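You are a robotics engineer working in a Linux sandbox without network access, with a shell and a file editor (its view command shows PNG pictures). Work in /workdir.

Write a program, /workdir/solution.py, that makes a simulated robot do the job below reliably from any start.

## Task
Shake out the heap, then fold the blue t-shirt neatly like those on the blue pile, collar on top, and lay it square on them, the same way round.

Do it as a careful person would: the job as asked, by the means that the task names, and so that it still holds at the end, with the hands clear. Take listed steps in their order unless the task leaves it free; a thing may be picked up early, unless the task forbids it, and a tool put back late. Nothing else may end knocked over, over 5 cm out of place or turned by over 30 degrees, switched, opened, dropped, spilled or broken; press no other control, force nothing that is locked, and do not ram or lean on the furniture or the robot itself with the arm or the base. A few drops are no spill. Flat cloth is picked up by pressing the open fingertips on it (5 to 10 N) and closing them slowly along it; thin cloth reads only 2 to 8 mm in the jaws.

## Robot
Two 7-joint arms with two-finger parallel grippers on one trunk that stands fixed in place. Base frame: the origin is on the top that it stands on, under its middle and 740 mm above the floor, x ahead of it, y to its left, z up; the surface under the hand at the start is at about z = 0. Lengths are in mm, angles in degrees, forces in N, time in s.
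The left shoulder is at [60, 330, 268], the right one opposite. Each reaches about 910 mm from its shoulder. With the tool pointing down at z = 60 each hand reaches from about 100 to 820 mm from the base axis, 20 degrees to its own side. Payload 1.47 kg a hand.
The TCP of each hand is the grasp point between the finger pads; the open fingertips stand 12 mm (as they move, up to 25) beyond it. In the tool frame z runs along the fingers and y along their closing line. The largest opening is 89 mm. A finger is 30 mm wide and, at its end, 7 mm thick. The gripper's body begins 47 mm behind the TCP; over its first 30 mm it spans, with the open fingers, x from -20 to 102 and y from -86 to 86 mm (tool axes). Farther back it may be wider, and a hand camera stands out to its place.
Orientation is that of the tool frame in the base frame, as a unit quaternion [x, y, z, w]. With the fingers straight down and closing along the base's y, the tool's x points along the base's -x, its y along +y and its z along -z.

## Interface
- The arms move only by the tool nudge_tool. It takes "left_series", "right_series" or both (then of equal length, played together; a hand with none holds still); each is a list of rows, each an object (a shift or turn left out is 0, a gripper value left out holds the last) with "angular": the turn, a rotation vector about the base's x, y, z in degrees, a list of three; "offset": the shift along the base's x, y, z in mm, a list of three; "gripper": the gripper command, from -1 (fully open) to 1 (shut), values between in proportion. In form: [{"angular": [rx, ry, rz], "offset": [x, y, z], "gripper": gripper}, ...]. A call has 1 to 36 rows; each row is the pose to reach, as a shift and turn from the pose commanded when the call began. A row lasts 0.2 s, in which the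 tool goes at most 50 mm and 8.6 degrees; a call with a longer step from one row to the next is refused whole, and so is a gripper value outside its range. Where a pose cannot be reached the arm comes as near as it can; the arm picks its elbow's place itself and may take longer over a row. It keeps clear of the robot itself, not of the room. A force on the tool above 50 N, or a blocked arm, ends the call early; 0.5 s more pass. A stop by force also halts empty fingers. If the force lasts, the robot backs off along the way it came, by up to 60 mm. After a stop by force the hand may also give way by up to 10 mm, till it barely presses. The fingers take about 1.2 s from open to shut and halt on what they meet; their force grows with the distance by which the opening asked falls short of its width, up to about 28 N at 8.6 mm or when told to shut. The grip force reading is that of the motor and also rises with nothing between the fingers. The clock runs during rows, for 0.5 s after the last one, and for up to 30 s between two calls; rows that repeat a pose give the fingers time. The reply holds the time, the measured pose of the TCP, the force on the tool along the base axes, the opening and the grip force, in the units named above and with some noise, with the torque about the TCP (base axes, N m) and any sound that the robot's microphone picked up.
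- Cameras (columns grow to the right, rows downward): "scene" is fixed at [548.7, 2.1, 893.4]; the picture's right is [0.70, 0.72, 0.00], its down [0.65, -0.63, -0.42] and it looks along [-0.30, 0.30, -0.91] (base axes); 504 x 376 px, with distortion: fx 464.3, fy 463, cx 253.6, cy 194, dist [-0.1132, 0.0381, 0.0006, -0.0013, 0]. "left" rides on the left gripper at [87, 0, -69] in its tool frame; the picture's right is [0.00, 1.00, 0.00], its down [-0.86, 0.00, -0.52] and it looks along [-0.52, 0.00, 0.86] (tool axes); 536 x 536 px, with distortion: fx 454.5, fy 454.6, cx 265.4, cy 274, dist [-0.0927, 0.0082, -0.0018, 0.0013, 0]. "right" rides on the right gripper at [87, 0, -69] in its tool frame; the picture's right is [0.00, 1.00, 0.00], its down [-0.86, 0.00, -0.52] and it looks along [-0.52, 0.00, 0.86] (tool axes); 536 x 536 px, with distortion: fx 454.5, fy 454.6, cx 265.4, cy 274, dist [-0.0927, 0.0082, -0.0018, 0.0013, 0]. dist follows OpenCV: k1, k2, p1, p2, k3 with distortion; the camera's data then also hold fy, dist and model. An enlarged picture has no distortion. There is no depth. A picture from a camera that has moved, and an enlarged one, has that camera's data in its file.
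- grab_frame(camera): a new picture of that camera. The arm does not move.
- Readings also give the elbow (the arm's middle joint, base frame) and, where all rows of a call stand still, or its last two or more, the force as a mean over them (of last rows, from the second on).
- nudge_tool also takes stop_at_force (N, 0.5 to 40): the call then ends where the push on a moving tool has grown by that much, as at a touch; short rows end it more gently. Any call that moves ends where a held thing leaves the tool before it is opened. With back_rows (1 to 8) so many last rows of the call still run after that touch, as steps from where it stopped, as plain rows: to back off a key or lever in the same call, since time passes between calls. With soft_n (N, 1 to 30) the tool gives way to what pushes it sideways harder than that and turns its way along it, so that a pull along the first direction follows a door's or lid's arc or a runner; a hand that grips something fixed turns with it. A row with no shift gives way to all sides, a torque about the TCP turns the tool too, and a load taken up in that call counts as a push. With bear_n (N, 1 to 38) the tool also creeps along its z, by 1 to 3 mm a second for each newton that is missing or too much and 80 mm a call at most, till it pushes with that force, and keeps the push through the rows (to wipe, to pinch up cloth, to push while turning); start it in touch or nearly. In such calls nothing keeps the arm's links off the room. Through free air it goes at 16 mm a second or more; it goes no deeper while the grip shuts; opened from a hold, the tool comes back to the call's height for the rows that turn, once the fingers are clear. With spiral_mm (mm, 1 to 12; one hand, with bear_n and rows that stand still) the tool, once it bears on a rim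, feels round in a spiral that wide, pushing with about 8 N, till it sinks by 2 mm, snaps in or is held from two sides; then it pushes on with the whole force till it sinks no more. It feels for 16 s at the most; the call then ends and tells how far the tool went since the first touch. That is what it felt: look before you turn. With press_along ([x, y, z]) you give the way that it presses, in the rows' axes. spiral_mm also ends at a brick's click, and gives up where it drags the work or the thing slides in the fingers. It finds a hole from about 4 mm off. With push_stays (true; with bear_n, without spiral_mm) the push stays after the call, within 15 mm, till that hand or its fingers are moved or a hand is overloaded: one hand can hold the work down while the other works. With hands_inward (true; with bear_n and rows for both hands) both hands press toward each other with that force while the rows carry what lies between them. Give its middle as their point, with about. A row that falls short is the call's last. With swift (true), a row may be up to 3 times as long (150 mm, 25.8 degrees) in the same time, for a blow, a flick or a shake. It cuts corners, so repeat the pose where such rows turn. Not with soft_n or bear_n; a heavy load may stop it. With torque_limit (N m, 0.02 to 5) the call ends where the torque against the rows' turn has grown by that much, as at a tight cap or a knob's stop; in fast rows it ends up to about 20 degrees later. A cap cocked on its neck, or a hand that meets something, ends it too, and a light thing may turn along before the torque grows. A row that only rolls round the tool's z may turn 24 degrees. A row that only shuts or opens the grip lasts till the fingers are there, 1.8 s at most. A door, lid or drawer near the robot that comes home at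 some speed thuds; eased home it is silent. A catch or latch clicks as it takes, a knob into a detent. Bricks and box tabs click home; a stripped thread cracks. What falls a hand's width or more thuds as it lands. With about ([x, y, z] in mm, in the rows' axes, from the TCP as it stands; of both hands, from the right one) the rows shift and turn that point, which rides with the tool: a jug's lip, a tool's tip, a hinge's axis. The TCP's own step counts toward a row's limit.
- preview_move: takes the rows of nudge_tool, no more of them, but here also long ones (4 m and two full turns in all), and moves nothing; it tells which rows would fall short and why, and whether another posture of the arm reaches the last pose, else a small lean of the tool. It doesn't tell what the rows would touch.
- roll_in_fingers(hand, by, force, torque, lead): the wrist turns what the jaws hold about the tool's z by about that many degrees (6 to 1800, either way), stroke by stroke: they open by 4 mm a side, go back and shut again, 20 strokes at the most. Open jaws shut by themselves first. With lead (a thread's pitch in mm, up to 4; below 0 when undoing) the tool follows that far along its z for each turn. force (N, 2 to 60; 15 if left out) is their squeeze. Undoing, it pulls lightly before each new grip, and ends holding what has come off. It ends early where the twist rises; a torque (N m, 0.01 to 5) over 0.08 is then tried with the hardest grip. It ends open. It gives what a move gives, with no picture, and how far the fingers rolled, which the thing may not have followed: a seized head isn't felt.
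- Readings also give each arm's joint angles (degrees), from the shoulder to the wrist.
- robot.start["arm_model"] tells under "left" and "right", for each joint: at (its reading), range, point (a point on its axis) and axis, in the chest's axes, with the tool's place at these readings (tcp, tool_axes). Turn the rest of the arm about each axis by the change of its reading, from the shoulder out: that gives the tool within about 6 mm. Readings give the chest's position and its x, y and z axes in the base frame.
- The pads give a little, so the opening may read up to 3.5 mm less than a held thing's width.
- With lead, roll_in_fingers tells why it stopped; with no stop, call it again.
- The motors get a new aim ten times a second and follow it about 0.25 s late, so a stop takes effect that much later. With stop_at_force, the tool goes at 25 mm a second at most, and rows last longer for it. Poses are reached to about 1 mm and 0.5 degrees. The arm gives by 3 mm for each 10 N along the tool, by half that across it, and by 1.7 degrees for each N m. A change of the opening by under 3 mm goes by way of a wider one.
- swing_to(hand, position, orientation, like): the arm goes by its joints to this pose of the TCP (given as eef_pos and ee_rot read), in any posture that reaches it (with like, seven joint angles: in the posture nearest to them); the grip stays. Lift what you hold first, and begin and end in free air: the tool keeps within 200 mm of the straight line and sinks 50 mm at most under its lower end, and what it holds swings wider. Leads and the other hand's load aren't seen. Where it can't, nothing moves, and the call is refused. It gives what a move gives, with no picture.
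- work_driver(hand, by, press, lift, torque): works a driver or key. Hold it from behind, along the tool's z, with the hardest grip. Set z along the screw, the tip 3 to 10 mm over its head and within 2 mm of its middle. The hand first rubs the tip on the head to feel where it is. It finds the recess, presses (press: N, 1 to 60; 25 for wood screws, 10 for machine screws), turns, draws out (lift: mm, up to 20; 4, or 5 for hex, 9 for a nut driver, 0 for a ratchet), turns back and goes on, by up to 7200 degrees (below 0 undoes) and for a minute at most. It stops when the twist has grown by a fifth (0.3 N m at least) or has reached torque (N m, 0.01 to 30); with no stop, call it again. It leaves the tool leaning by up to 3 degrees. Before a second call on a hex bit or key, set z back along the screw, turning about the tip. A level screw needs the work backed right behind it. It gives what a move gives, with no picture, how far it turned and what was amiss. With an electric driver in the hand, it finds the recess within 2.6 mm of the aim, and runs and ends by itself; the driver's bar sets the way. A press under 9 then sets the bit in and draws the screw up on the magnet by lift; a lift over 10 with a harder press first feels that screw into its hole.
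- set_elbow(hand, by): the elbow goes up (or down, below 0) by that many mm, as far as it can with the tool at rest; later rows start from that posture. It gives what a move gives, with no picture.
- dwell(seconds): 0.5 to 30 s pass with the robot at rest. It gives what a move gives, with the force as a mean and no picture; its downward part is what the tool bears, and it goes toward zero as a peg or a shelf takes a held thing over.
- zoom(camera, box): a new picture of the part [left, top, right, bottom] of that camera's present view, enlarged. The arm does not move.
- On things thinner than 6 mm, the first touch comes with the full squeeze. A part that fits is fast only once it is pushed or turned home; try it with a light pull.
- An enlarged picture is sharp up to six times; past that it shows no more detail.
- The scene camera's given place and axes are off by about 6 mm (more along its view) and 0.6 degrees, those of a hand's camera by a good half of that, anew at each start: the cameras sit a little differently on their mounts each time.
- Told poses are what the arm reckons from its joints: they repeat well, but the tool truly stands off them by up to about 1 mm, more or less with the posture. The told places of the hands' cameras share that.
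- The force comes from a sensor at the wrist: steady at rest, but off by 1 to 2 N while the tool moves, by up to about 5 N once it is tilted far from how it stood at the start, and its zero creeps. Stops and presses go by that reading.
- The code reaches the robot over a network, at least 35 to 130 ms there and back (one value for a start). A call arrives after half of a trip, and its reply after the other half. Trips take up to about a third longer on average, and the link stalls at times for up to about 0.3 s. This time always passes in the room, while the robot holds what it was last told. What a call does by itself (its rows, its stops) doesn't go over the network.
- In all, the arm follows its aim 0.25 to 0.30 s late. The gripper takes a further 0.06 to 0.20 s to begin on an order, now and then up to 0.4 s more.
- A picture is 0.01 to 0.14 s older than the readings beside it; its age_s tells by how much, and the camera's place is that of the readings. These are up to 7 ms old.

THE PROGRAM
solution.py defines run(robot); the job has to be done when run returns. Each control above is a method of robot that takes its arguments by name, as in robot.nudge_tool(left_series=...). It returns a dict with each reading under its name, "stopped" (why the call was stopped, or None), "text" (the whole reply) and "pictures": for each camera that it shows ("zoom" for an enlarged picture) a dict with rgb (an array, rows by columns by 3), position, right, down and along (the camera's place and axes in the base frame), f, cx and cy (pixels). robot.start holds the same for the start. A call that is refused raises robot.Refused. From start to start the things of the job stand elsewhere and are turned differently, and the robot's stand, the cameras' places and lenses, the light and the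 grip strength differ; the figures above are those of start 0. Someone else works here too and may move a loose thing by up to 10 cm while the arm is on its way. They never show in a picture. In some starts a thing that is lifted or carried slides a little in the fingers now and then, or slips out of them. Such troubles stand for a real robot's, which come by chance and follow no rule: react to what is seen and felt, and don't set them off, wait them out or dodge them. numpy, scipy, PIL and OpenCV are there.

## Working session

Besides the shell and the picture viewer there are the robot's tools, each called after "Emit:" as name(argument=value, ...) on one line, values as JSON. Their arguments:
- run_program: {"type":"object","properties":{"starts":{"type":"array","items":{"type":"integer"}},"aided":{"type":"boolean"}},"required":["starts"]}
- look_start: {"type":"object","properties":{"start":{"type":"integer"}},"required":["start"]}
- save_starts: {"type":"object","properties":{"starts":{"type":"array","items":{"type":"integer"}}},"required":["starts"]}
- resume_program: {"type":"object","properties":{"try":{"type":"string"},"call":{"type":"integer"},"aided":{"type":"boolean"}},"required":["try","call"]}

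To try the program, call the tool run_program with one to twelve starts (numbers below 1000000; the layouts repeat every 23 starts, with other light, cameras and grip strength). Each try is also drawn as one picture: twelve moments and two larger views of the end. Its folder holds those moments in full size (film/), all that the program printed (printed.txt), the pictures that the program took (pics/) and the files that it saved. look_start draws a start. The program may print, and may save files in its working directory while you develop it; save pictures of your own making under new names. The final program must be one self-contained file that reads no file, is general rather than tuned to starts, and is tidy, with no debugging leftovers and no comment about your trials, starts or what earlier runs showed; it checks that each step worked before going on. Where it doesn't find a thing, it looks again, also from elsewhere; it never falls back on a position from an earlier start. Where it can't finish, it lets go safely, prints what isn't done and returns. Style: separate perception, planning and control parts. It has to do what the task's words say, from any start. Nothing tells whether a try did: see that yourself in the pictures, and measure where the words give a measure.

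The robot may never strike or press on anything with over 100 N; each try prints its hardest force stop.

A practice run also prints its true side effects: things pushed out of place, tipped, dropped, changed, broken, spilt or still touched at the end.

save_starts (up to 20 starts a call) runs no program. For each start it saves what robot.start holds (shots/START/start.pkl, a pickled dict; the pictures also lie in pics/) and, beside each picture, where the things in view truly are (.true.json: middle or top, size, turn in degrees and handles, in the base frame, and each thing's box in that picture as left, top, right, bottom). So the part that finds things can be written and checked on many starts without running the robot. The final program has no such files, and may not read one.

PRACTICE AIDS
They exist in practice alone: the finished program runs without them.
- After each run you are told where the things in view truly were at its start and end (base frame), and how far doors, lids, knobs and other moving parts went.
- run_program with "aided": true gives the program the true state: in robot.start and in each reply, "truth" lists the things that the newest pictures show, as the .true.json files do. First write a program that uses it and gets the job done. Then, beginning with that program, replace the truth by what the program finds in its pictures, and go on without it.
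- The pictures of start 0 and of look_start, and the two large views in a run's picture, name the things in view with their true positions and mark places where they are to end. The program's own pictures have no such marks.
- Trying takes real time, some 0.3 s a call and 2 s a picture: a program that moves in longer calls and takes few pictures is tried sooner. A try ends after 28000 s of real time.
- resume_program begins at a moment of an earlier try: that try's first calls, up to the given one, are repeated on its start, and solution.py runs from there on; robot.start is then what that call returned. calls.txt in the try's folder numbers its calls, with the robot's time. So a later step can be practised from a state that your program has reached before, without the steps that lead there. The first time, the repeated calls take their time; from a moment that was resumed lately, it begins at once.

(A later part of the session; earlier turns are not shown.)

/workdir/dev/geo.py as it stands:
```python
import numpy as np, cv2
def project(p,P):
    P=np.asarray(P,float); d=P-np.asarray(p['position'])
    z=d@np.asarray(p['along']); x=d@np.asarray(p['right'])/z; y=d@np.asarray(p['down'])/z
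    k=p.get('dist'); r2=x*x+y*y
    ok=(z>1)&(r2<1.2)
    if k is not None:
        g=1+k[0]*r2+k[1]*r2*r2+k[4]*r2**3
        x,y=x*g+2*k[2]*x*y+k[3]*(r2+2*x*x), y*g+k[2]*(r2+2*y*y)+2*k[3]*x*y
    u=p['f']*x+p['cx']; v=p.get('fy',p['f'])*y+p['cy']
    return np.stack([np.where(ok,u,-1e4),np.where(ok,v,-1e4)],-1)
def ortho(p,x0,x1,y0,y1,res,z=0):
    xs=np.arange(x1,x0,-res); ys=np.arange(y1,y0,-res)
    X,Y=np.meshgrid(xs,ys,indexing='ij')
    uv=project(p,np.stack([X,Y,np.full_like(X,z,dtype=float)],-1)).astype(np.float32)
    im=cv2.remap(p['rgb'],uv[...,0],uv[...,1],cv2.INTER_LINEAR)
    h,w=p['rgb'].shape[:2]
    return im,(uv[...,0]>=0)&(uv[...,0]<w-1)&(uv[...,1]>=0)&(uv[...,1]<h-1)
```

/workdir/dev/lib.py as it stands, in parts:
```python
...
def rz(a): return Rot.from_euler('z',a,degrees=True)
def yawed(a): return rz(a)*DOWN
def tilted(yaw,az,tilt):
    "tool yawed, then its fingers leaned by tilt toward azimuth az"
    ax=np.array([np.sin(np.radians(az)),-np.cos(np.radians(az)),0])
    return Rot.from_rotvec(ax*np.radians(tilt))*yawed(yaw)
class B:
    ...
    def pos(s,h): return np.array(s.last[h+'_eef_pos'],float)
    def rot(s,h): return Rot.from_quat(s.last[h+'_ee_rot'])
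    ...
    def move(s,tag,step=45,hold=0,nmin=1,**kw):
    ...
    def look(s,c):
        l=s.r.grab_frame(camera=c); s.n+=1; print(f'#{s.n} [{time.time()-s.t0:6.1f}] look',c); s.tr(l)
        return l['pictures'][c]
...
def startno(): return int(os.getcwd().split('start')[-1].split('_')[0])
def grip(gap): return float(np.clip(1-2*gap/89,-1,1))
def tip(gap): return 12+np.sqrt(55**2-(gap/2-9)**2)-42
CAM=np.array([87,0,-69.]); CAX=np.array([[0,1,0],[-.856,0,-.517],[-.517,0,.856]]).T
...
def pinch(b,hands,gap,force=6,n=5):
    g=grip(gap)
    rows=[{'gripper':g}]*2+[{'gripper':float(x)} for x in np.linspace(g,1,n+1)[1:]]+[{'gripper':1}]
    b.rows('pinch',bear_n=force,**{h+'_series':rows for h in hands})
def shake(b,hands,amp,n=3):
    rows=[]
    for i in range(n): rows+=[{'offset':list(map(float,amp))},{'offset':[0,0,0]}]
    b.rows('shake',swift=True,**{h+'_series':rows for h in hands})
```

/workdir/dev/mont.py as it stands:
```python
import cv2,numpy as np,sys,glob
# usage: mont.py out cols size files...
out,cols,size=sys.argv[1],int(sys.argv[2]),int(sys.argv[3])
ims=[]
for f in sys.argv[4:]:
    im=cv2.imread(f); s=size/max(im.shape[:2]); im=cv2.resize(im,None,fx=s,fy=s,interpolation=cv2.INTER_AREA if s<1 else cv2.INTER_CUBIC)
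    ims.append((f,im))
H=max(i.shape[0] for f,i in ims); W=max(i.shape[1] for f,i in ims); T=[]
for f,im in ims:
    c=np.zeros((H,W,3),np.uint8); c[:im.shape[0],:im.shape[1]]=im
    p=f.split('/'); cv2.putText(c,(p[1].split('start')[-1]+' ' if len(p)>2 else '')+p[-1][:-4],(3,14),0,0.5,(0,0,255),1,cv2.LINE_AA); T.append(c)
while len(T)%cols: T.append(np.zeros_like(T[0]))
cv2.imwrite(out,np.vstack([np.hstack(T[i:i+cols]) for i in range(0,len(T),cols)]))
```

View /workdir/view/a.png

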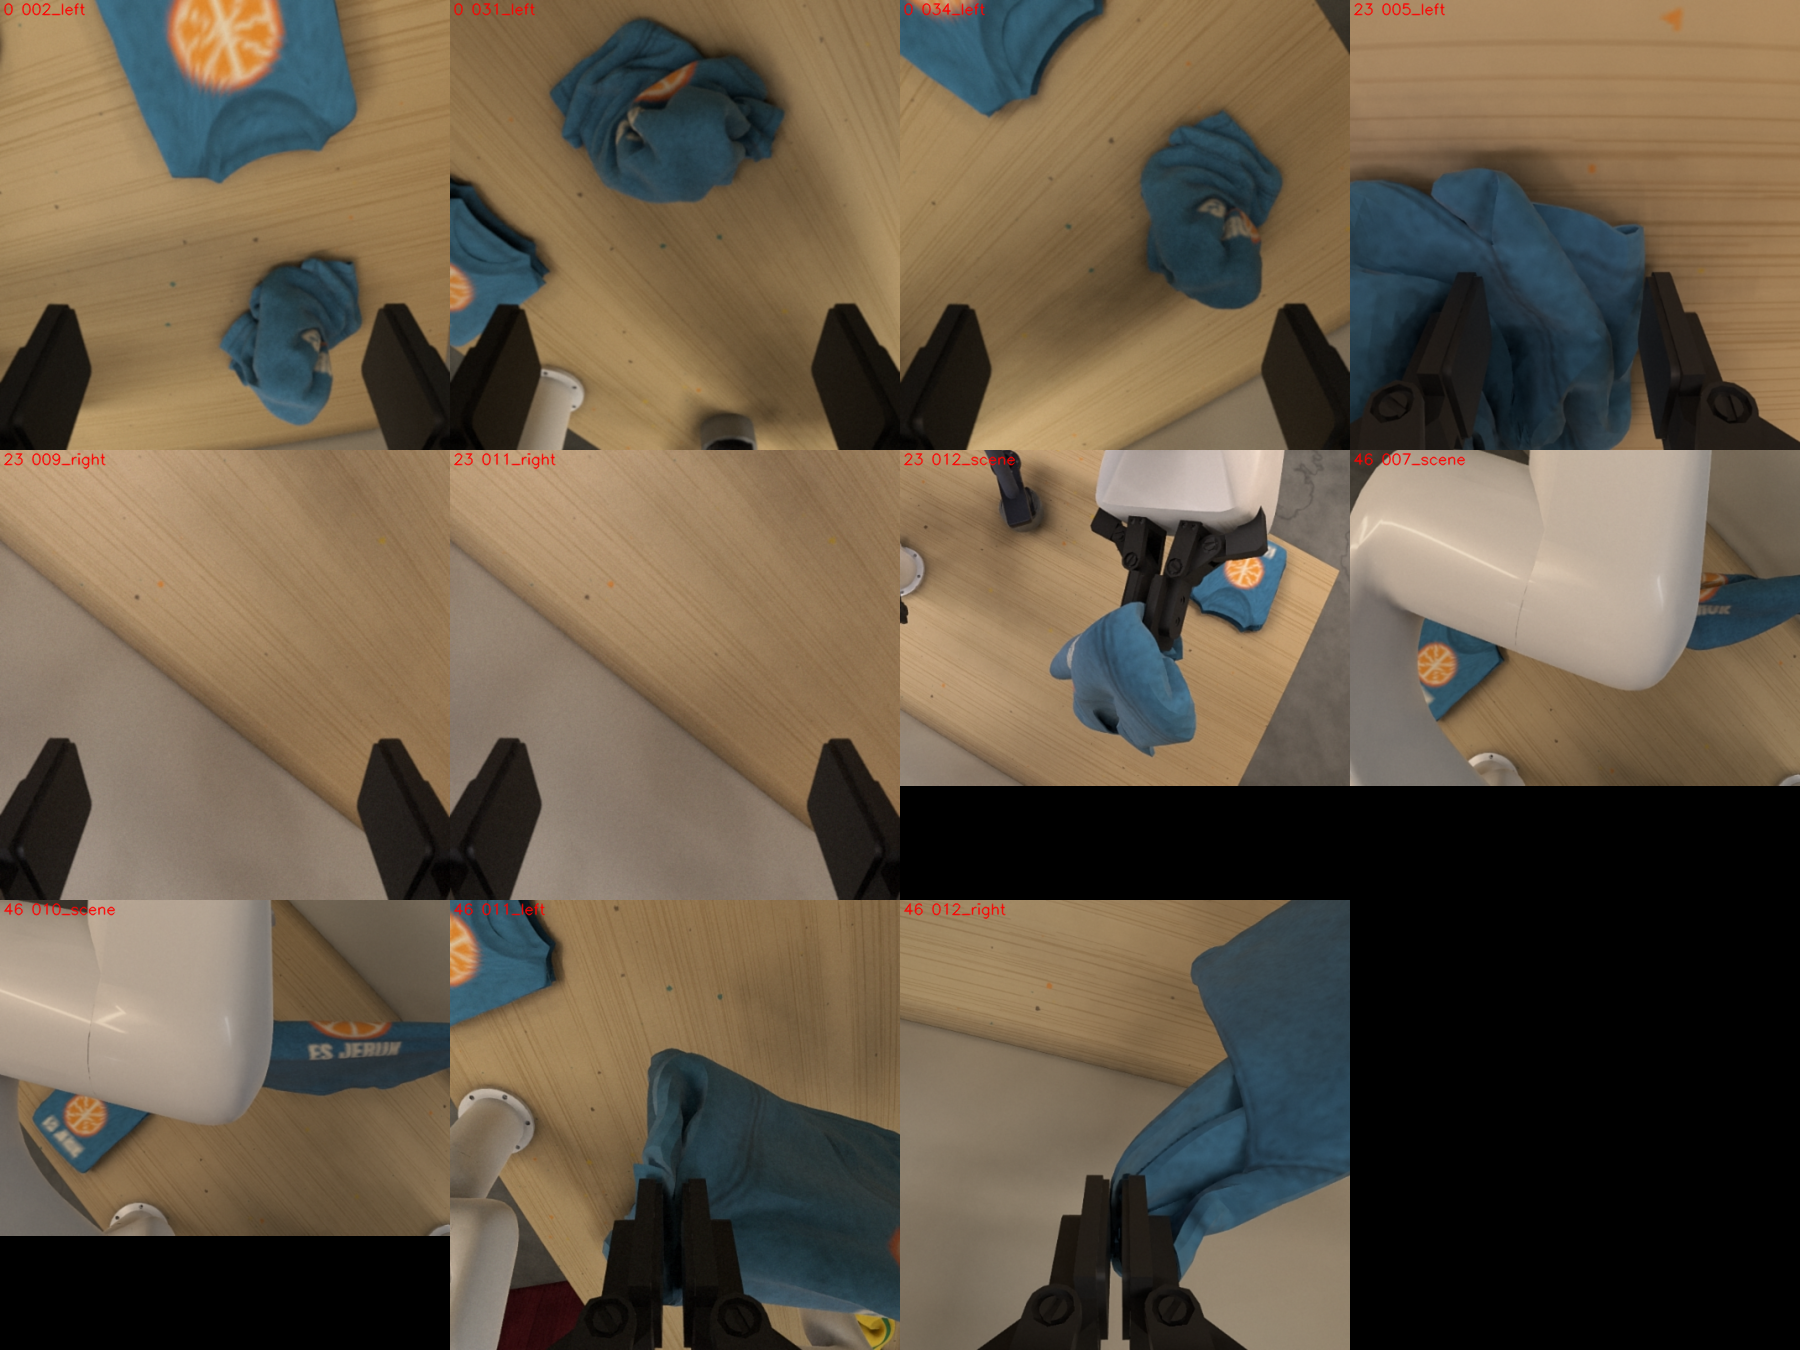

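```bash
cd /workdir; cat runs/006_start46/calls.txt; cat > solution.py <<'E'
import sys; sys.path.insert(0,'/workdir/dev')
from lib import *
def run(robot):
    b=B(robot)
    def both(tag,x,z,g=1,w=191,**k): b.move(tag,right=([x,-w+60,z],None,g),left=([x,w+60,z],None,g),**k)
    both('far',520,350)
    both('lay',520,290)
    both('lay',200,40)
    both('open',200,40,g=0)
    both('up',200,200,g=0)
    b.move('look',right=([330,-250,330],yawed(-90),-1),left=([380,330,480],yawed(-90),-1))
    b.look('left'); b.look('scene')
    b.move('look',left=([380,150,540],tilted(-90,90,25),-1))
    b.look('left')
E
```

```text
1 3.6 s nudge_tool
2 5.2 s nudge_tool
3 11.9 s nudge_tool
4 15.1 s nudge_tool
5 15.1 s grab_frame
6 17.7 s nudge_tool
7 19.5 s nudge_tool
8 19.6 s grab_frame
9 19.6 s grab_frame
10 19.7 s grab_frame
```

Emit:
resume_program(try="runs/006_start46", call=9, aided=true)

```text
start 46: the program ran to its end; ended at 34 s after 10 calls; force stops 0; side effects: none; picture: runs/007_start46/film.png
truly, at the start (base frame, mm): blue t-shirt middle [545.0, 201.0, 36.0], its own corners (two of the hem, then the upper outer ends) [[483.0, 250.0, 2.0], [547.0, 214.0, 2.0], [526.0, 99.0, 1.0], [553.0, 300.0, 1.0]], the middle of its top edge [603.0, 140.0, 5.0], 19% lying open; folded blue t-shirt middle [307.0, 450.0, 31.0], turned -130.0 degrees; folded blue t-shirt middle [320.0, 446.0, 10.0], turned -133.0 degrees
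truly, at the end (base frame, mm): blue t-shirt middle [268.0, 92.0, 8.0], its own corners (two of the hem, then the upper outer ends) [[421.0, 267.0, 2.0], [450.0, -51.0, 4.0], [200.0, -131.0, 1.0], [201.0, 261.0, 15.0]], the middle of its top edge [316.0, 84.0, 6.0], 61% lying open
#1 [  10.4] t=21.2 far stop=None []
     l [520.1, 250.3, 350.6] F [-0.1, -3.2, 0.0] gap 5.5 18.7 J [-32, -3, 41, 99, 2, 82, 37]
     r [520.0, -131.0, 351.9] F [-0.3, 3.4, 0.0] gap 4.0 18.2 J [19, 4, 3, 91, 0, 83, -126]
#2 [  17.6] t=22.3 lay stop=None []
     l [519.7, 251.2, 289.7] F [0.0, -3.1, -0.2] gap 5.5 18.4 J [-31, -3, 40, 109, 2, 73, 37]
     r [520.6, -130.4, 289.0] F [0.1, 3.4, 0.0] gap 4.0 18.3 J [19, 4, 3, 102, 0, 73, -126]
#3 [  49.4] t=26.9 lay stop=None ['left hand out of reach, approached as far as the arm can: row 10 (row 10: joint 4 at its end (1 is at the shoulder); short by 17.0 mm and 0.0 degrees)']
     l [213.2, 250.9, 48.9] F [0.1, -3.1, 0.0] gap 5.5 18.5 J [72, -102, -82, 181, -81, 101, 102]
     r [201.2, -130.8, 40.4] F [0.0, 3.1, 0.3] gap 4.0 18.2 J [39, -21, 20, 174, 16, 26, -105]
#4 [  58.3] t=28.2 open stop=None ['left hand out of reach, approached as far as the arm can: row 1 (row 1: joint 4 at its end (1 is at the shoulder); short by 14.0 mm and 0.0 degrees)']
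     l [212.2, 251.7, 48.9] F [-0.2, 0.1, 0.2] gap 44.8 0.0 J [72, -113, -86, 181, -85, 112, 103]
     r [199.0, -132.3, 39.1] F [0.1, 0.1, -0.1] gap 43.5 0.0 J [39, -21, 20, 174, 16, 26, -105]
#5 [  64.4] t=29.6 up stop=None []
     l [199.9, 251.2, 199.8] F [-0.1, -0.1, -0.1] gap 44.8 0.1 J [92, -95, -36, 164, -38, 108, 112]
     r [199.4, -131.8, 199.4] F [0.4, 0.0, -0.3] gap 43.5 0.1 J [39, -49, 14, 159, 11, 68, -105]
#6 [  66.7] t=31.8 look stop=None []
     l [380.6, 330.3, 479.9] F [-0.1, -0.1, 0.2] gap 88.7 0.1 J [91, -47, -41, 93, -34, 121, 132]
     r [330.8, -250.3, 330.3] F [0.1, 0.0, -0.2] gap 88.3 0.0 J [9, -38, 4, 133, 2, 85, -76]
#7 [  67.9] look left
     T {'centre': [268, 92, 8], 'top_z': 39, 'own_corners': [[421, 267, 2], [450, -51, 4], [200, -131, 1], [201, 261, 15]], 'lies_open': 0.61, 'neck': [316, 84, 6]}
#8 [  68.4] look scene
     T {'centre': [268, 92, 8], 'top_z': 39, 'own_corners': [[421, 267, 2], [450, -51, 4], [200, -131, 1], [201, 261, 15]], 'lies_open': 0.61, 'neck': [316, 84, 6]}
#9 [  69.7] t=34.3 look stop=None []
     l [379.8, 150.8, 539.7] F [-0.2, 0.2, 0.7] gap 88.7 0.1 J [96, 12, -68, 57, -13, 129, 110]
     r [330.4, -249.4, 330.2] F [0.2, 0.0, -0.1] gap 88.3 0.0 J [10, -38, 4, 133, 2, 85, -76]
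#10 [  70.8] look left
     T {'centre': [268, 92, 8], 'top_z': 39, 'own_corners': [[421, 267, 2], [450, -51, 4], [200, -131, 1], [201, 261, 15]], 'lies_open': 0.61, 'neck': [316, 84, 6]}
```

```bash
cd /workdir; python3 dev/mont.py view/a.png 3 600 $(ls runs/007_start46/pics/*.png | grep -v 000_)
```

```text
(no output)
```

View /workdir/view/a.png

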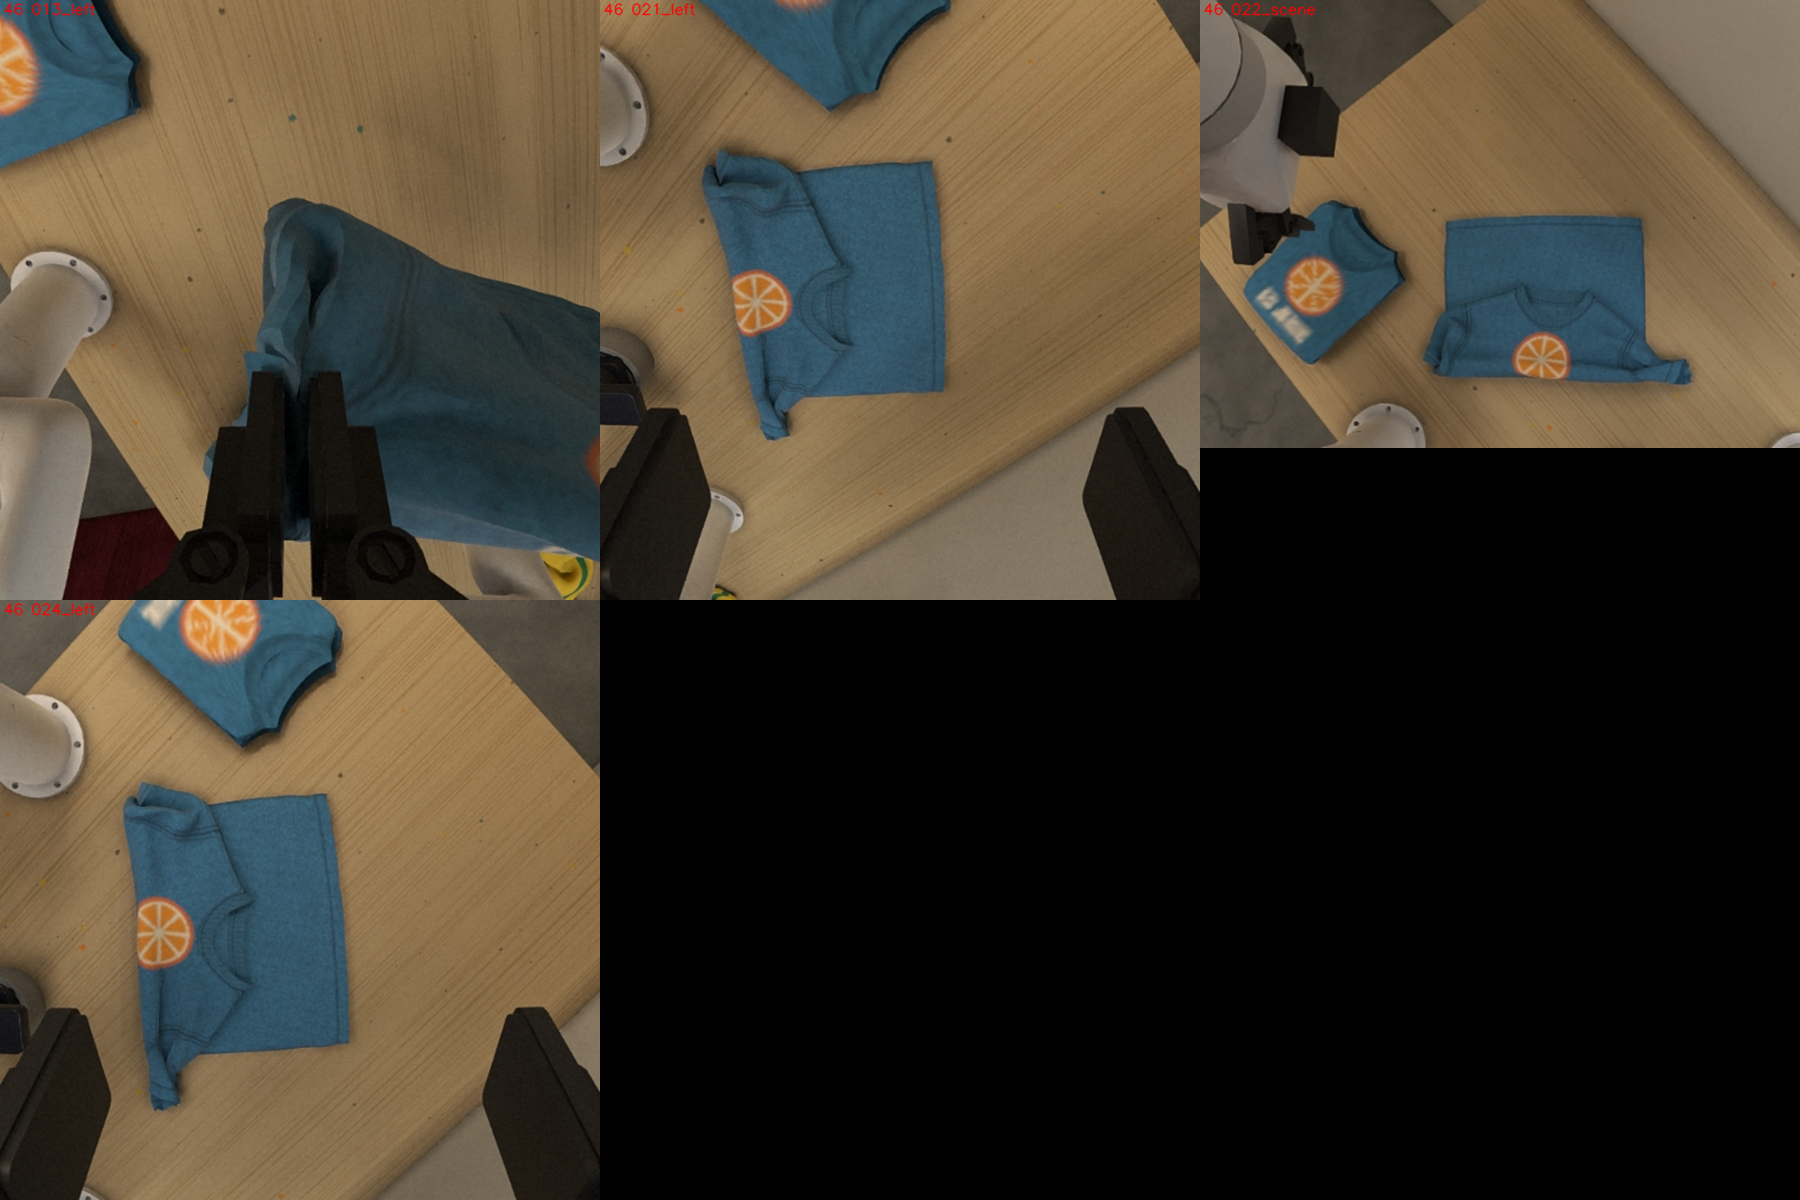

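```bash
cd /workdir; cat >> dev/lib.py <<'E'
def unit(v): v=np.array(v,float); return v/np.linalg.norm(v)
def az(v): return float(np.degrees(np.arctan2(v[1],v[0])))
def dirv(a): return np.array([np.cos(np.radians(a)),np.sin(np.radians(a))])
def P3(xy,z): return np.array([xy[0],xy[1],z],float)
def path(b,tag,wps,step=45,hold=0,**kw):
    "wps: list of dict hand->(pos,R,g) [, 'n':rows]"
    hands=[h for h in('left','right') if any(h in w for w in wps)]
    cur={h:(b.pos(h),b.rot(h),None) for h in hands}; seq=[]
    for w in wps:
        n=w.get('n',1); goal={}
        for h in hands:
            p,R,g=w.get(h,(None,None,None)); p0,R0,g0=cur[h]
            goal[h]=(p0 if p is None else np.array(p,float),R0 if R is None else R,g0 if g is None else g)
            n=max(n,int(np.ceil(np.linalg.norm(goal[h][0]-p0)/w.get('step',step))),int(np.ceil(np.degrees((goal[h][1]*R0.inv()).magnitude())/8.2)))
        for i in range(1,n+1):
            f=i/n
            seq.append({h:(cur[h][0]+(goal[h][0]-cur[h][0])*f,Rot.from_rotvec((goal[h][1]*cur[h][1].inv()).as_rotvec()*f)*cur[h][1],goal[h][2]) for h in hands})
        cur=goal
    seq+=[seq[-1]]*hold
    while seq:
        part=[]
        for e in seq[:36]:
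            if any((e[h][1]*b.rot(h).inv()).magnitude()>np.radians(170) for h in hands): break
            part.append(e)
        seq=seq[len(part):]
        ser={}
        for h in hands:
            rows=[]
            for e in part:
                r={'offset':(e[h][0]-b.pos(h)).tolist(),'angular':np.degrees((e[h][1]*b.rot(h).inv()).as_rotvec()).tolist()}
                if e[h][2] is not None: r['gripper']=e[h][2]
                rows.append(r)
            ser[h+'_series']=rows
        b.rows(tag,**ser,**kw)
def topview(b,h,xy,height=560,yaw=-90):
    R=tilted(yaw,yaw+180,31.1)
    return P3(xy,height)-R.apply(CAM),R
E
cat > solution.py <<'E'
import sys; sys.path.insert(0,'/workdir/dev')
from lib import *
def run(robot):
    b=B(robot)
    L=np.array([421,267.]); R=np.array([450,-51.]); u=unit(L-R); v=np.array([u[1],-u[0]])
    l=L-u*18-v*10; r=R+u*18-v*10; yaw=az(u)-180; gap=34; g=grip(gap)
    path(b,'over',[{'left':(P3(l,120),yawed(yaw),g),'right':(P3(r,120),yawed(yaw),g)},{'left':(P3(l,30),None,g),'right':(P3(r,30),None,g)}],hold=1)
    b.look('left'); b.look('right')
    pinch(b,['left','right'],gap,n=3)
    b.look('left'); b.look('right')
    w=np.linalg.norm(l-r)/2; u=dirv(90)
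    def W(c,z,**k): return dict(left=(P3(np.array(c)+u*w,z),yawed(-90),1),right=(P3(np.array(c)-u*w,z),yawed(-90),1),**k)
    path(b,'lift',[W([380,80],250),W([330,20],520)])
    b.look('scene')
    shake(b,['left','right'],[0,0,-70],2)
    b.look('scene')
    path(b,'lay',[W([230,20],450),W([260,20],350),W([560,20],60),W([575,20],30)])
    path(b,'open',[{'left':(None,None,0),'right':(None,None,0),'n':4},{'left':(b.pos('left')+[0,0,100],None,0),'right':(b.pos('right')+[0,0,100],None,0)}])
    p,o=topview(b,'left',[370,0],620)
    path(b,'look',[{'left':(p,o,-1),'right':([330,-300,330],yawed(-90),-1)}])
    b.look('left'); b.look('scene')
E
```

```text
(no output)
```

Emit:
resume_program(try="runs/007_start46", call=20, aided=true)

```text
refused: call: 1 to 19 in that try
```

Emit:
resume_program(try="runs/007_start46", call=16, aided=true)

```text
start 46: the program ran to its end; ended at 59 s after 15 calls; force stops 0; side effects: none; picture: runs/008_start46/film.png
truly, at the start (base frame, mm): blue t-shirt middle [545.0, 201.0, 36.0], its own corners (two of the hem, then the upper outer ends) [[483.0, 250.0, 2.0], [547.0, 214.0, 2.0], [526.0, 99.0, 1.0], [553.0, 300.0, 1.0]], the middle of its top edge [603.0, 140.0, 5.0], 19% lying open; folded blue t-shirt middle [307.0, 450.0, 31.0], turned -130.0 degrees; folded blue t-shirt middle [320.0, 446.0, 10.0], turned -133.0 degrees
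truly, at the end (base frame, mm): blue t-shirt middle [368.0, 25.0, 7.0], its own corners (two of the hem, then the upper outer ends) [[584.0, 180.0, 2.0], [578.0, -132.0, 12.0], [266.0, -189.0, 1.0], [273.0, 193.0, 7.0]], the middle of its top edge [238.0, 29.0, 3.0], 87% lying open
8, 'own_corners': [[412, 263, 1], [440, -48, 7], [202, -128, 1], [213, 262, 14]], 'lies_open': 0.59, 'neck': [328, 85, 6]}
#7 [  78.9] t=46.9 lift stop=None []
     l [330.5, 163.0, 517.2] F [0.0, -0.6, -0.2] gap 3.2 7.7 J [106, -32, -40, 85, -23, 119, 149]
     r [330.0, -123.0, 517.3] F [0.3, 0.5, -0.2] gap 2.5 10.8 J [14, -15, 16, 82, 4, 112, -57]
#8 [  80.0] look scene
     T {'centre': [330, 21, 284], 'top_z': 513, 'own_corners': [[331, 179, 491], [331, -140, 498], [354, -168, 150], [329, 192, 182]], 'lies_open': 0.13, 'neck': [332, 27, 92]}
#9 [  87.1] t=48.4 shake stop=None []
     l [329.5, 162.5, 516.8] F [-0.3, -0.4, -0.1] gap 3.2 8.6 J [106, -33, -40, 85, -23, 118, 149]
     r [329.0, -123.2, 518.1] F [0.0, 0.6, -0.2] gap 2.5 10.9 J [14, -15, 16, 82, 4, 112, -57]
#10 [  88.2] look scene
     T {'centre': [327, 19, 283], 'top_z': 513, 'own_corners': [[331, 179, 491], [330, -140, 498], [350, -164, 149], [302, 191, 177]], 'lies_open': 0.14, 'neck': [325, 27, 91]}
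#11 [ 110.6] t=52.8 lay stop=stopped in row 17 (right hand): the arm was blocked; the commanded pose is now the measured one ['the right forearm leant on something, up to 25 N', 'stops so far: 1', 'stopped in row 17 (right hand): the arm was blocked; the commanded pose is now the measured one']
     l [572.9, 162.3, 29.5] F [-0.1, -0.2, 0.5] gap 3.2 8.9 J [147, -50, -121, 107, -52, 55, 141]
     r [571.3, -114.5, 31.6] F [-0.3, 0.0, 0.5] gap 2.5 11.3 J [10, 32, 13, 108, -11, 40, -60]
#12 [ 121.3] t=56.4 open stop=None ['stops so far: 1']
     l [572.8, 162.1, 129.7] F [-0.2, -0.1, -0.1] gap 44.1 0.0 J [141, -41, -111, 105, -43, 65, 136]
     r [571.4, -114.2, 132.1] F [0.1, 0.2, 0.0] gap 44.5 0.0 J [8, 22, 16, 104, -7, 53, -62]
#13 [ 124.6] t=58.8 look stop=None ['left hand out of reach, approached as far as the arm can: row 8 (row 8: joint 1 at its end (1 is at the shoulder); short by 41.0 mm and 3.0 degrees)', 'stops so far: 1']
     l [442.9, 33.3, 378.2] F [0.0, -0.4, 0.8] gap 88.7 0.2 J [175, -41, -90, 68, -51, 124, 157]
     r [395.7, -249.5, 276.2] F [0.0, 0.3, -0.3] gap 88.3 0.0 J [1, -26, 9, 133, 4, 72, -80]
#14 [ 125.8] look left
     T {'centre': [368, 25, 7], 'top_z': 39, 'own_corners': [[584, 180, 2], [578, -132, 12], [266, -189, 1], [273, 193, 7]], 'lies_open': 0.87, 'neck': [238, 29, 3]}
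#15 [ 126.5] look scene
     T {'centre': [368, 25, 7], 'top_z': 39, 'own_corners': [[584, 180, 2], [578, -132, 12], [266, -189, 1], [273, 193, 7]], 'lies_open': 0.87, 'neck': [238, 29, 3]}
```

```bash
cd /workdir; head -20 runs/008_start46/printed.txt | cut -c1-170; python3 dev/mont.py view/a.png 4 480 $(ls runs/008_start46/pics/*.png | grep -v 000_ | tail -8)
```

```text
#1 [   4.9] t=34.8 over stop=None []
     l [412.0, 248.0, 29.0] F [-0.3, -0.1, 0.2] gap 33.6 0.1 J [103, -59, -94, 144, -74, 62, 158]
     r [437.9, -32.8, 29.7] F [-0.3, 0.2, 0.2] gap 33.6 0.1 J [19, 22, 18, 125, -12, 33, -48]
#2 [   6.8] look left
     T {'centre': [268, 92, 8], 'top_z': 39, 'own_corners': [[421, 268, 2], [450, -51, 4], [200, -131, 1], [201, 261, 15]], 'lies_open': 0.61, 'neck': [316, 84, 6]}
#3 [   8.2] look right
     T {'centre': [268, 92, 8], 'top_z': 39, 'own_corners': [[421, 268, 2], [450, -51, 4], [200, -131, 1], [201, 261, 15]], 'lies_open': 0.61, 'neck': [316, 84, 6]}
#4 [  54.2] t=42.8 pinch stop=None []
     l [412.3, 247.6, 27.2] F [-1.4, -0.6, 5.0] gap 3.2 8.5 J [104, -59, -95, 144, -74, 62, 158]
     r [438.5, -31.8, 27.2] F [-1.4, -0.1, 6.2] gap 2.9 12.0 J [19, 22, 18, 125, -12, 33, -48]
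#5 [  56.1] look left
     T {'centre': [279, 93, 8], 'top_z': 38, 'own_corners': [[412, 263, 1], [440, -48, 7], [202, -128, 1], [213, 262, 14]], 'lies_open': 0.59, 'neck': [328, 85, 6]}
#6 [  57.3] look right
     T {'centre': [279, 93, 8], 'top_z': 38, 'own_corners': [[412, 263, 1], [440, -48, 7], [202, -128, 1], [213, 262, 14]], 'lies_open': 0.59, 'neck': [328, 85, 6]}
#7 [  78.9] t=46.9 lift stop=None []
     l [330.5, 163.0, 517.2] F [0.0, -0.6, -0.2] gap 3.2 7.7 J [106, -32, -40, 85, -23, 119, 149]
     r [330.0, -123.0, 517.3] F [0.3, 0.5, -0.2] gap 2.5 10.8 J [14, -15, 16, 82, 4, 112, -57]
#8 [  80.0] look scene
     T {'centre': [330, 21, 284], 'top_z': 513, 'own_corners': [[331, 179, 491], [331, -140, 498], [354, -168, 150], [329, 192, 182]], 'lies_open': 0.13, 'neck': [332, 27
#9 [  87.1] t=48.4 shake stop=None []
```

View /workdir/view/a.png

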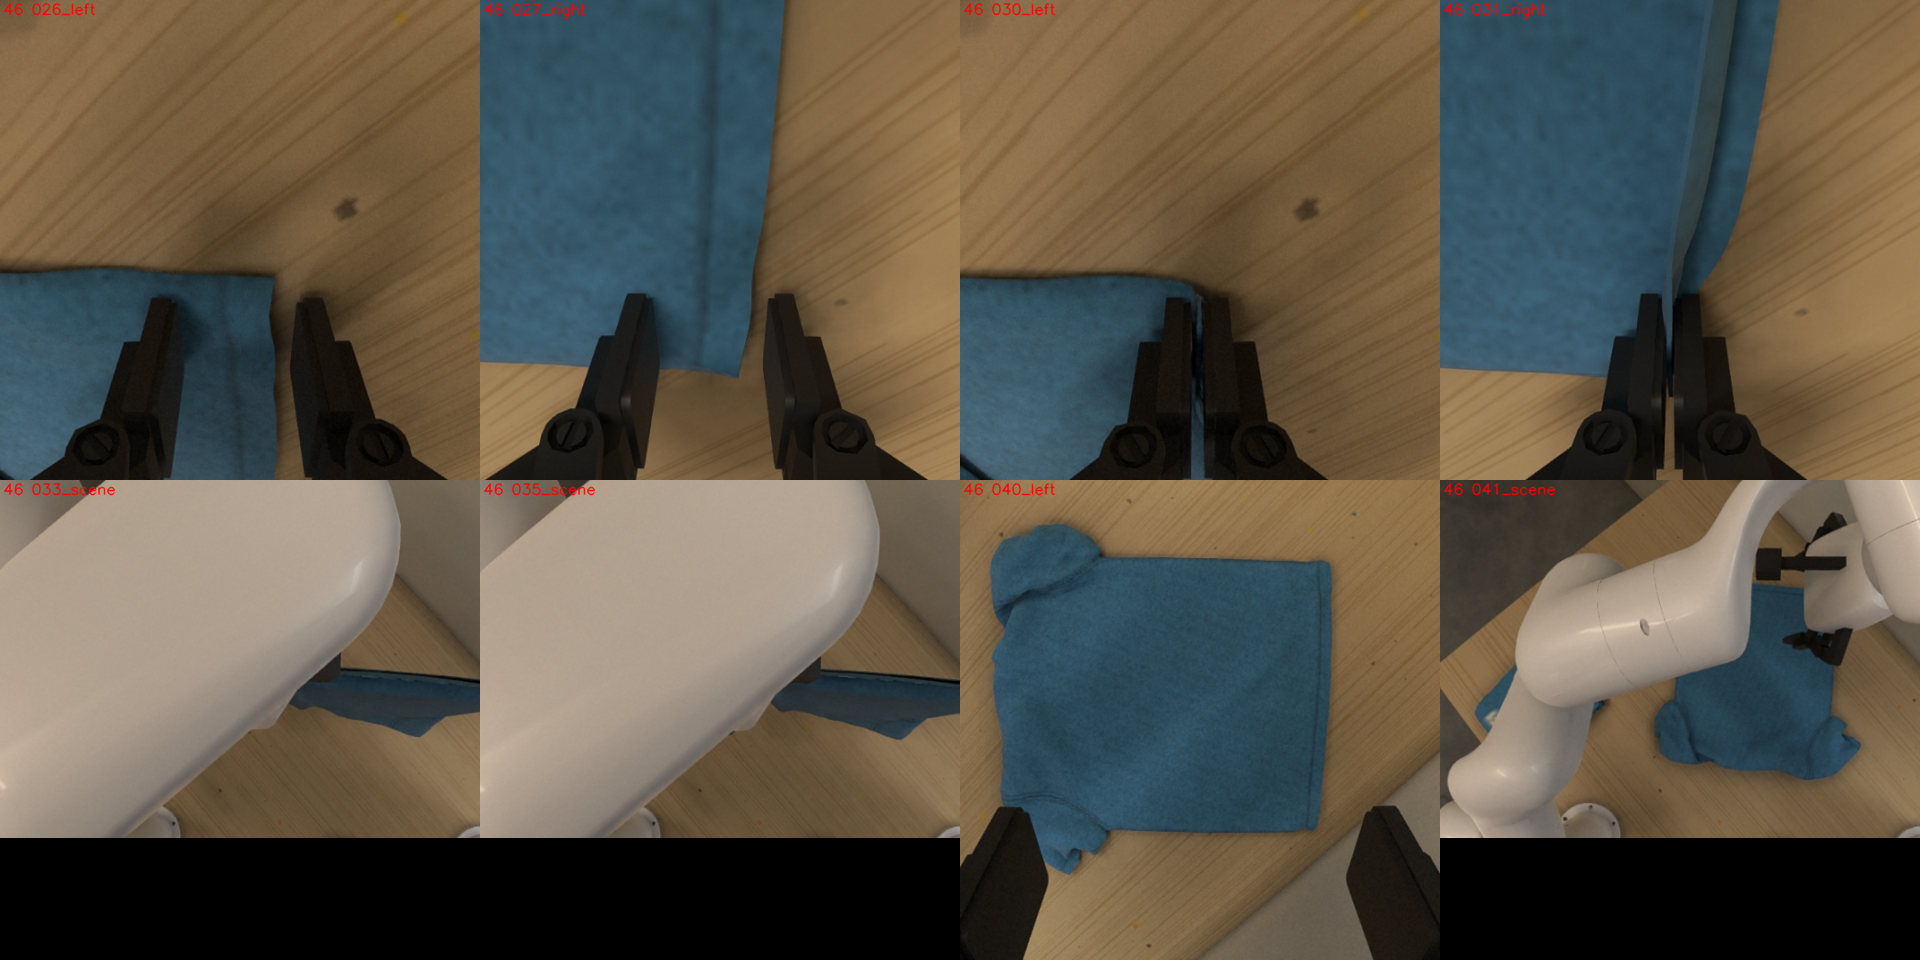

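```bash
cd /workdir; cat >> dev/geo.py <<'E'
import json
def load(f):
    p=json.load(open(f[:-4]+'.json')); p['rgb']=cv2.imread(f)[:,:,::-1].copy(); return p
E
python3 - <<'E'
import sys; sys.path.insert(0,'dev')
from geo import *
T=[[483,250,2],[547,214,2],[526,99,1],[553,300,1],[603,140,5]]
ims=[]
for f in('runs/006_start0/pics/031_left.png','runs/006_start0/pics/034_left.png','runs/005_start0/pics/002_left.png'):
    p=load(f); im,m=ortho(p,430.,680.,50.,350.,0.4,z=3); im=np.clip(im[:,:,::-1]*1.6,0,255).astype(np.uint8).copy()
    for i,t in enumerate(T):
        c=(int((350-t[1])/.4),int((680-t[0])/.4)); cv2.circle(im,c,5,(0,0,255),1); cv2.putText(im,str(i),c,0,.6,(0,0,255),1)
    ims.append(im)
p=load('runs/007_start46/pics/024_left.png'); im,m=ortho(p,150.,400.,-150.,150.,0.4,z=3); ims.append(np.clip(im[:,:,::-1]*1.6,0,255).astype(np.uint8))
cv2.imwrite('view/a.png',np.vstack([np.hstack(ims[:2]),np.hstack(ims[2:])]))
E
```

```text
(no output)
```

View /workdir/view/a.png

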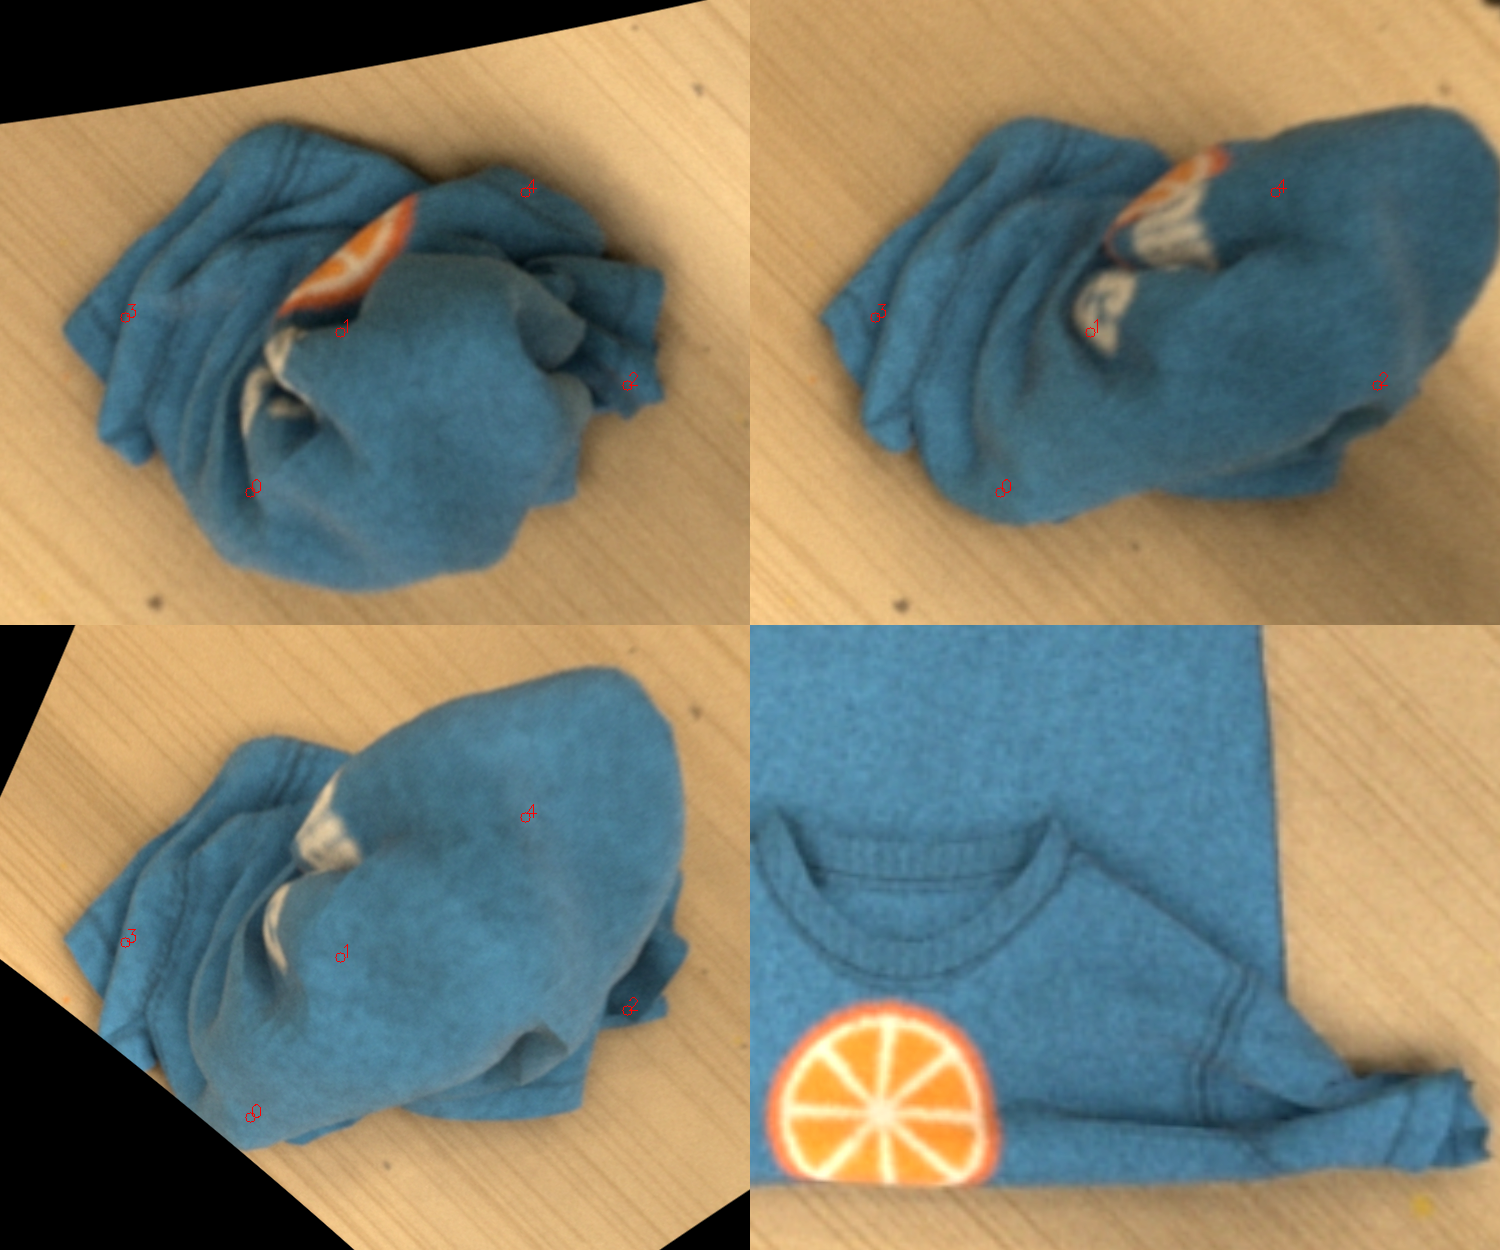

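```bash
cd /workdir; cat >> dev/lib.py <<'E'
SH={'left':np.array([60,330.]),'right':np.array([60,-330.])}
def AW(a,w): return (a*np.array([1,1.])+(548-w)*np.array([1,-1.]))/np.sqrt(2)
def pick_yaw(h,xy,closing,pref=-170):
    mid=az(np.array(xy[:2])-SH[h])+pref
    y=closing-90
    return y+180*np.round((mid-y)/180)
def qpinch(b,hands,gap,force=6,n=5):
    g=grip(gap)
    gs=[g]*2+[float(x) for x in np.linspace(g,1,n+1)[1:]]+[1,1]
    rows=[{'gripper':x,'angular':[0,0,0.3*(i%2)]} for i,x in enumerate(gs)]
    b.rows('pinch',bear_n=force,**{h+'_series':rows for h in hands})
def shake2(b,hands,amp,n=3,rep=1):
    rows=[]
    for i in range(n): rows+=[{'offset':list(map(float,amp))}]*rep+[{'offset':[0,0,0]}]*rep
    b.rows('shake',swift=True,**{h+'_series':rows for h in hands})
class Pair:
    def __init__(s,b,yaws):
        s.b=b; d=(b.pos('left')-b.pos('right'))[:2]; s.phi0=az(d); s.yaws=yaws; s.half=np.linalg.norm(d)/2
    def sync(s): s.half=np.linalg.norm((s.b.pos('left')-s.b.pos('right'))[:2])/2
    def at(s,c,z,phi,half=None,**k):
        half=s.half if half is None else half; u=dirv(phi)*half; t=phi-s.phi0
        return dict(left=(P3(np.array(c)+u,z),yawed(s.yaws['left']+t),1),right=(P3(np.array(c)-u,z),yawed(s.yaws['right']+t),1),**k)
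def yaw_of(b,h):
    x=b.rot(h).apply([-1,0,0]); y=az(x); mid=az(b.pos(h)[:2]-SH[h])-180
    return y+360*np.round((mid-y)/360)
def goto(b,tag,goals,zsafe=130,hold=0):
    "goals hand->(xyz,yaw,g): up, over (turning the long way if need be), down"
    y0={h:yaw_of(b,h) for h in goals}; p0={h:b.pos(h) for h in goals}
    wps=[{h:(P3(p0[h],max(p0[h][2],zsafe)),None,None) for h in goals}] if any(p0[h][2]<zsafe-5 for h in goals) else []
    for f in(1/3,2/3,1):
        wps.append({h:(P3(p0[h][:2]*(1-f)+np.array(p[:2])*f,max(zsafe,p0[h][2]*(1-f)+max(p[2],zsafe)*f)),yawed(y0[h]*(1-f)+y*f),g) for h,(p,y,g) in goals.items()})
    if any(p[2]<zsafe for p,y,g in goals.values()): wps.append({h:(p,None,g) for h,(p,y,g) in goals.items()})
    path(b,tag,wps,hold=hold)
def release(b,hands,up=90,gap=50):
    path(b,'open',[{**{h:(None,None,grip(gap)) for h in hands},'n':4},{h:(b.pos(h)+[0,0,up],None,grip(gap)) for h in hands}])
def overview(b,c):
    p,o=topview(b,'left',c,600,-130)
    goto(b,'park',{'left':(P3(np.array(c)+[40,120],330),-130,-1),'right':([280,-250,300],-130,-1)})
    path(b,'view',[{'left':(p,o,-1)}])
    return b.look('left')
E
cat > solution.py <<'E'
import sys; sys.path.insert(0,'/workdir/dev')
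from lib import *
H=('left','right')
def run(robot):
    b=B(robot); v=startno()//23
    pin,shk,lay=v%3,(v//3)%2,v//6
    T=[t for t in robot.start['truth'] if t['name']=='blue t-shirt'][0]
    c2,c3=[np.array(T['own_corners'][i][:2]) for i in(2,3)]
    rot=az(c3-c2)-az([27,201]); M=rz(rot).as_matrix()[:2,:2]
    X=lambda p:c2+M@(np.array(p,float)-[526,99])
    if pin==0: pl,pr,cl,cr,gap=X([550,317]),X([560,92]),90,90,34
    if pin==1: pl,pr,cl,cr,gap=X([551,306]),X([553,96]),0,0,56
    if pin==2: pl,pr,cl,cr,gap=X([550,314]),X([535,94]),90,90,40
    yaws={'left':pick_yaw('left',pl,cl+rot),'right':pick_yaw('right',pr,cr+rot)}
    print('variant',pin,shk,lay,yaws)
    goto(b,'over',{'left':(P3(pl,tip(gap)+8),yaws['left'],grip(gap)),'right':(P3(pr,tip(gap)+8),yaws['right'],grip(gap))},zsafe=170)
    qpinch(b,H,gap)
    P=Pair(b,yaws)
    path(b,'lift',[P.at((pl+pr)/2,150,P.phi0),P.at(AW(340,330),450,55,175)])
    path(b,'stretch',[P.at(AW(340,330),450,55,270)],step=20,stop_at_force=3); P.sync()
    def sh(phi):
        if shk==0: shake2(b,H,[0,0,-140],3,2)
        else: shake2(b,H,list(dirv(phi+90)*140)+[-30],3,2)
    sh(55); b.look('left'); b.look('right')
    path(b,'lay',[P.at(AW(330,480),370,50),P.at(AW(330,170),60,45),P.at(AW(330,150),35,45)])
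    release(b,H)
    overview(b,AW(330,300))
    k=[np.array(c[:2],float) for c in b.truth['own_corners'][:2]]; k.sort(key=lambda p:-p[1]); L,R=k
    u=unit(L-R); n=np.array([u[1],-u[0]]); n*=np.sign(n@(L-np.array(b.truth['centre'][:2])))
    gap=34
    if lay==0: l,r,cl=L-u*18-n*8,R+u*18-n*8,az(n)
    else: l,r,cl=L-u*8-n*18,R+u*8-n*18,az(u)
    yaws={'left':pick_yaw('left',l,cl),'right':pick_yaw('right',r,cl)}
    goto(b,'over',{'left':(P3(l,tip(gap)+5),yaws['left'],grip(gap)),'right':(P3(r,tip(gap)+5),yaws['right'],grip(gap))})
    qpinch(b,H,gap)
    P=Pair(b,yaws)
    path(b,'lift',[P.at(AW(330,340),250,P.phi0),P.at(AW(330,320),500,50)])
    sh(50); b.look('left'); b.look('right')
    if lay==0: path(b,'lay',[P.at(AW(350,560),450,50),P.at(AW(340,400),350,50),P.at(AW(330,150),60,45),P.at(AW(330,130),30,45)])
    else: path(b,'lay',[P.at(AW(330,130),450,45),P.at(AW(330,290),350,45),P.at(AW(330,530),60,45),P.at(AW(330,550),30,45)])
    release(b,H)
    overview(b,AW(330,340))
E
```

```text
(no output)
```

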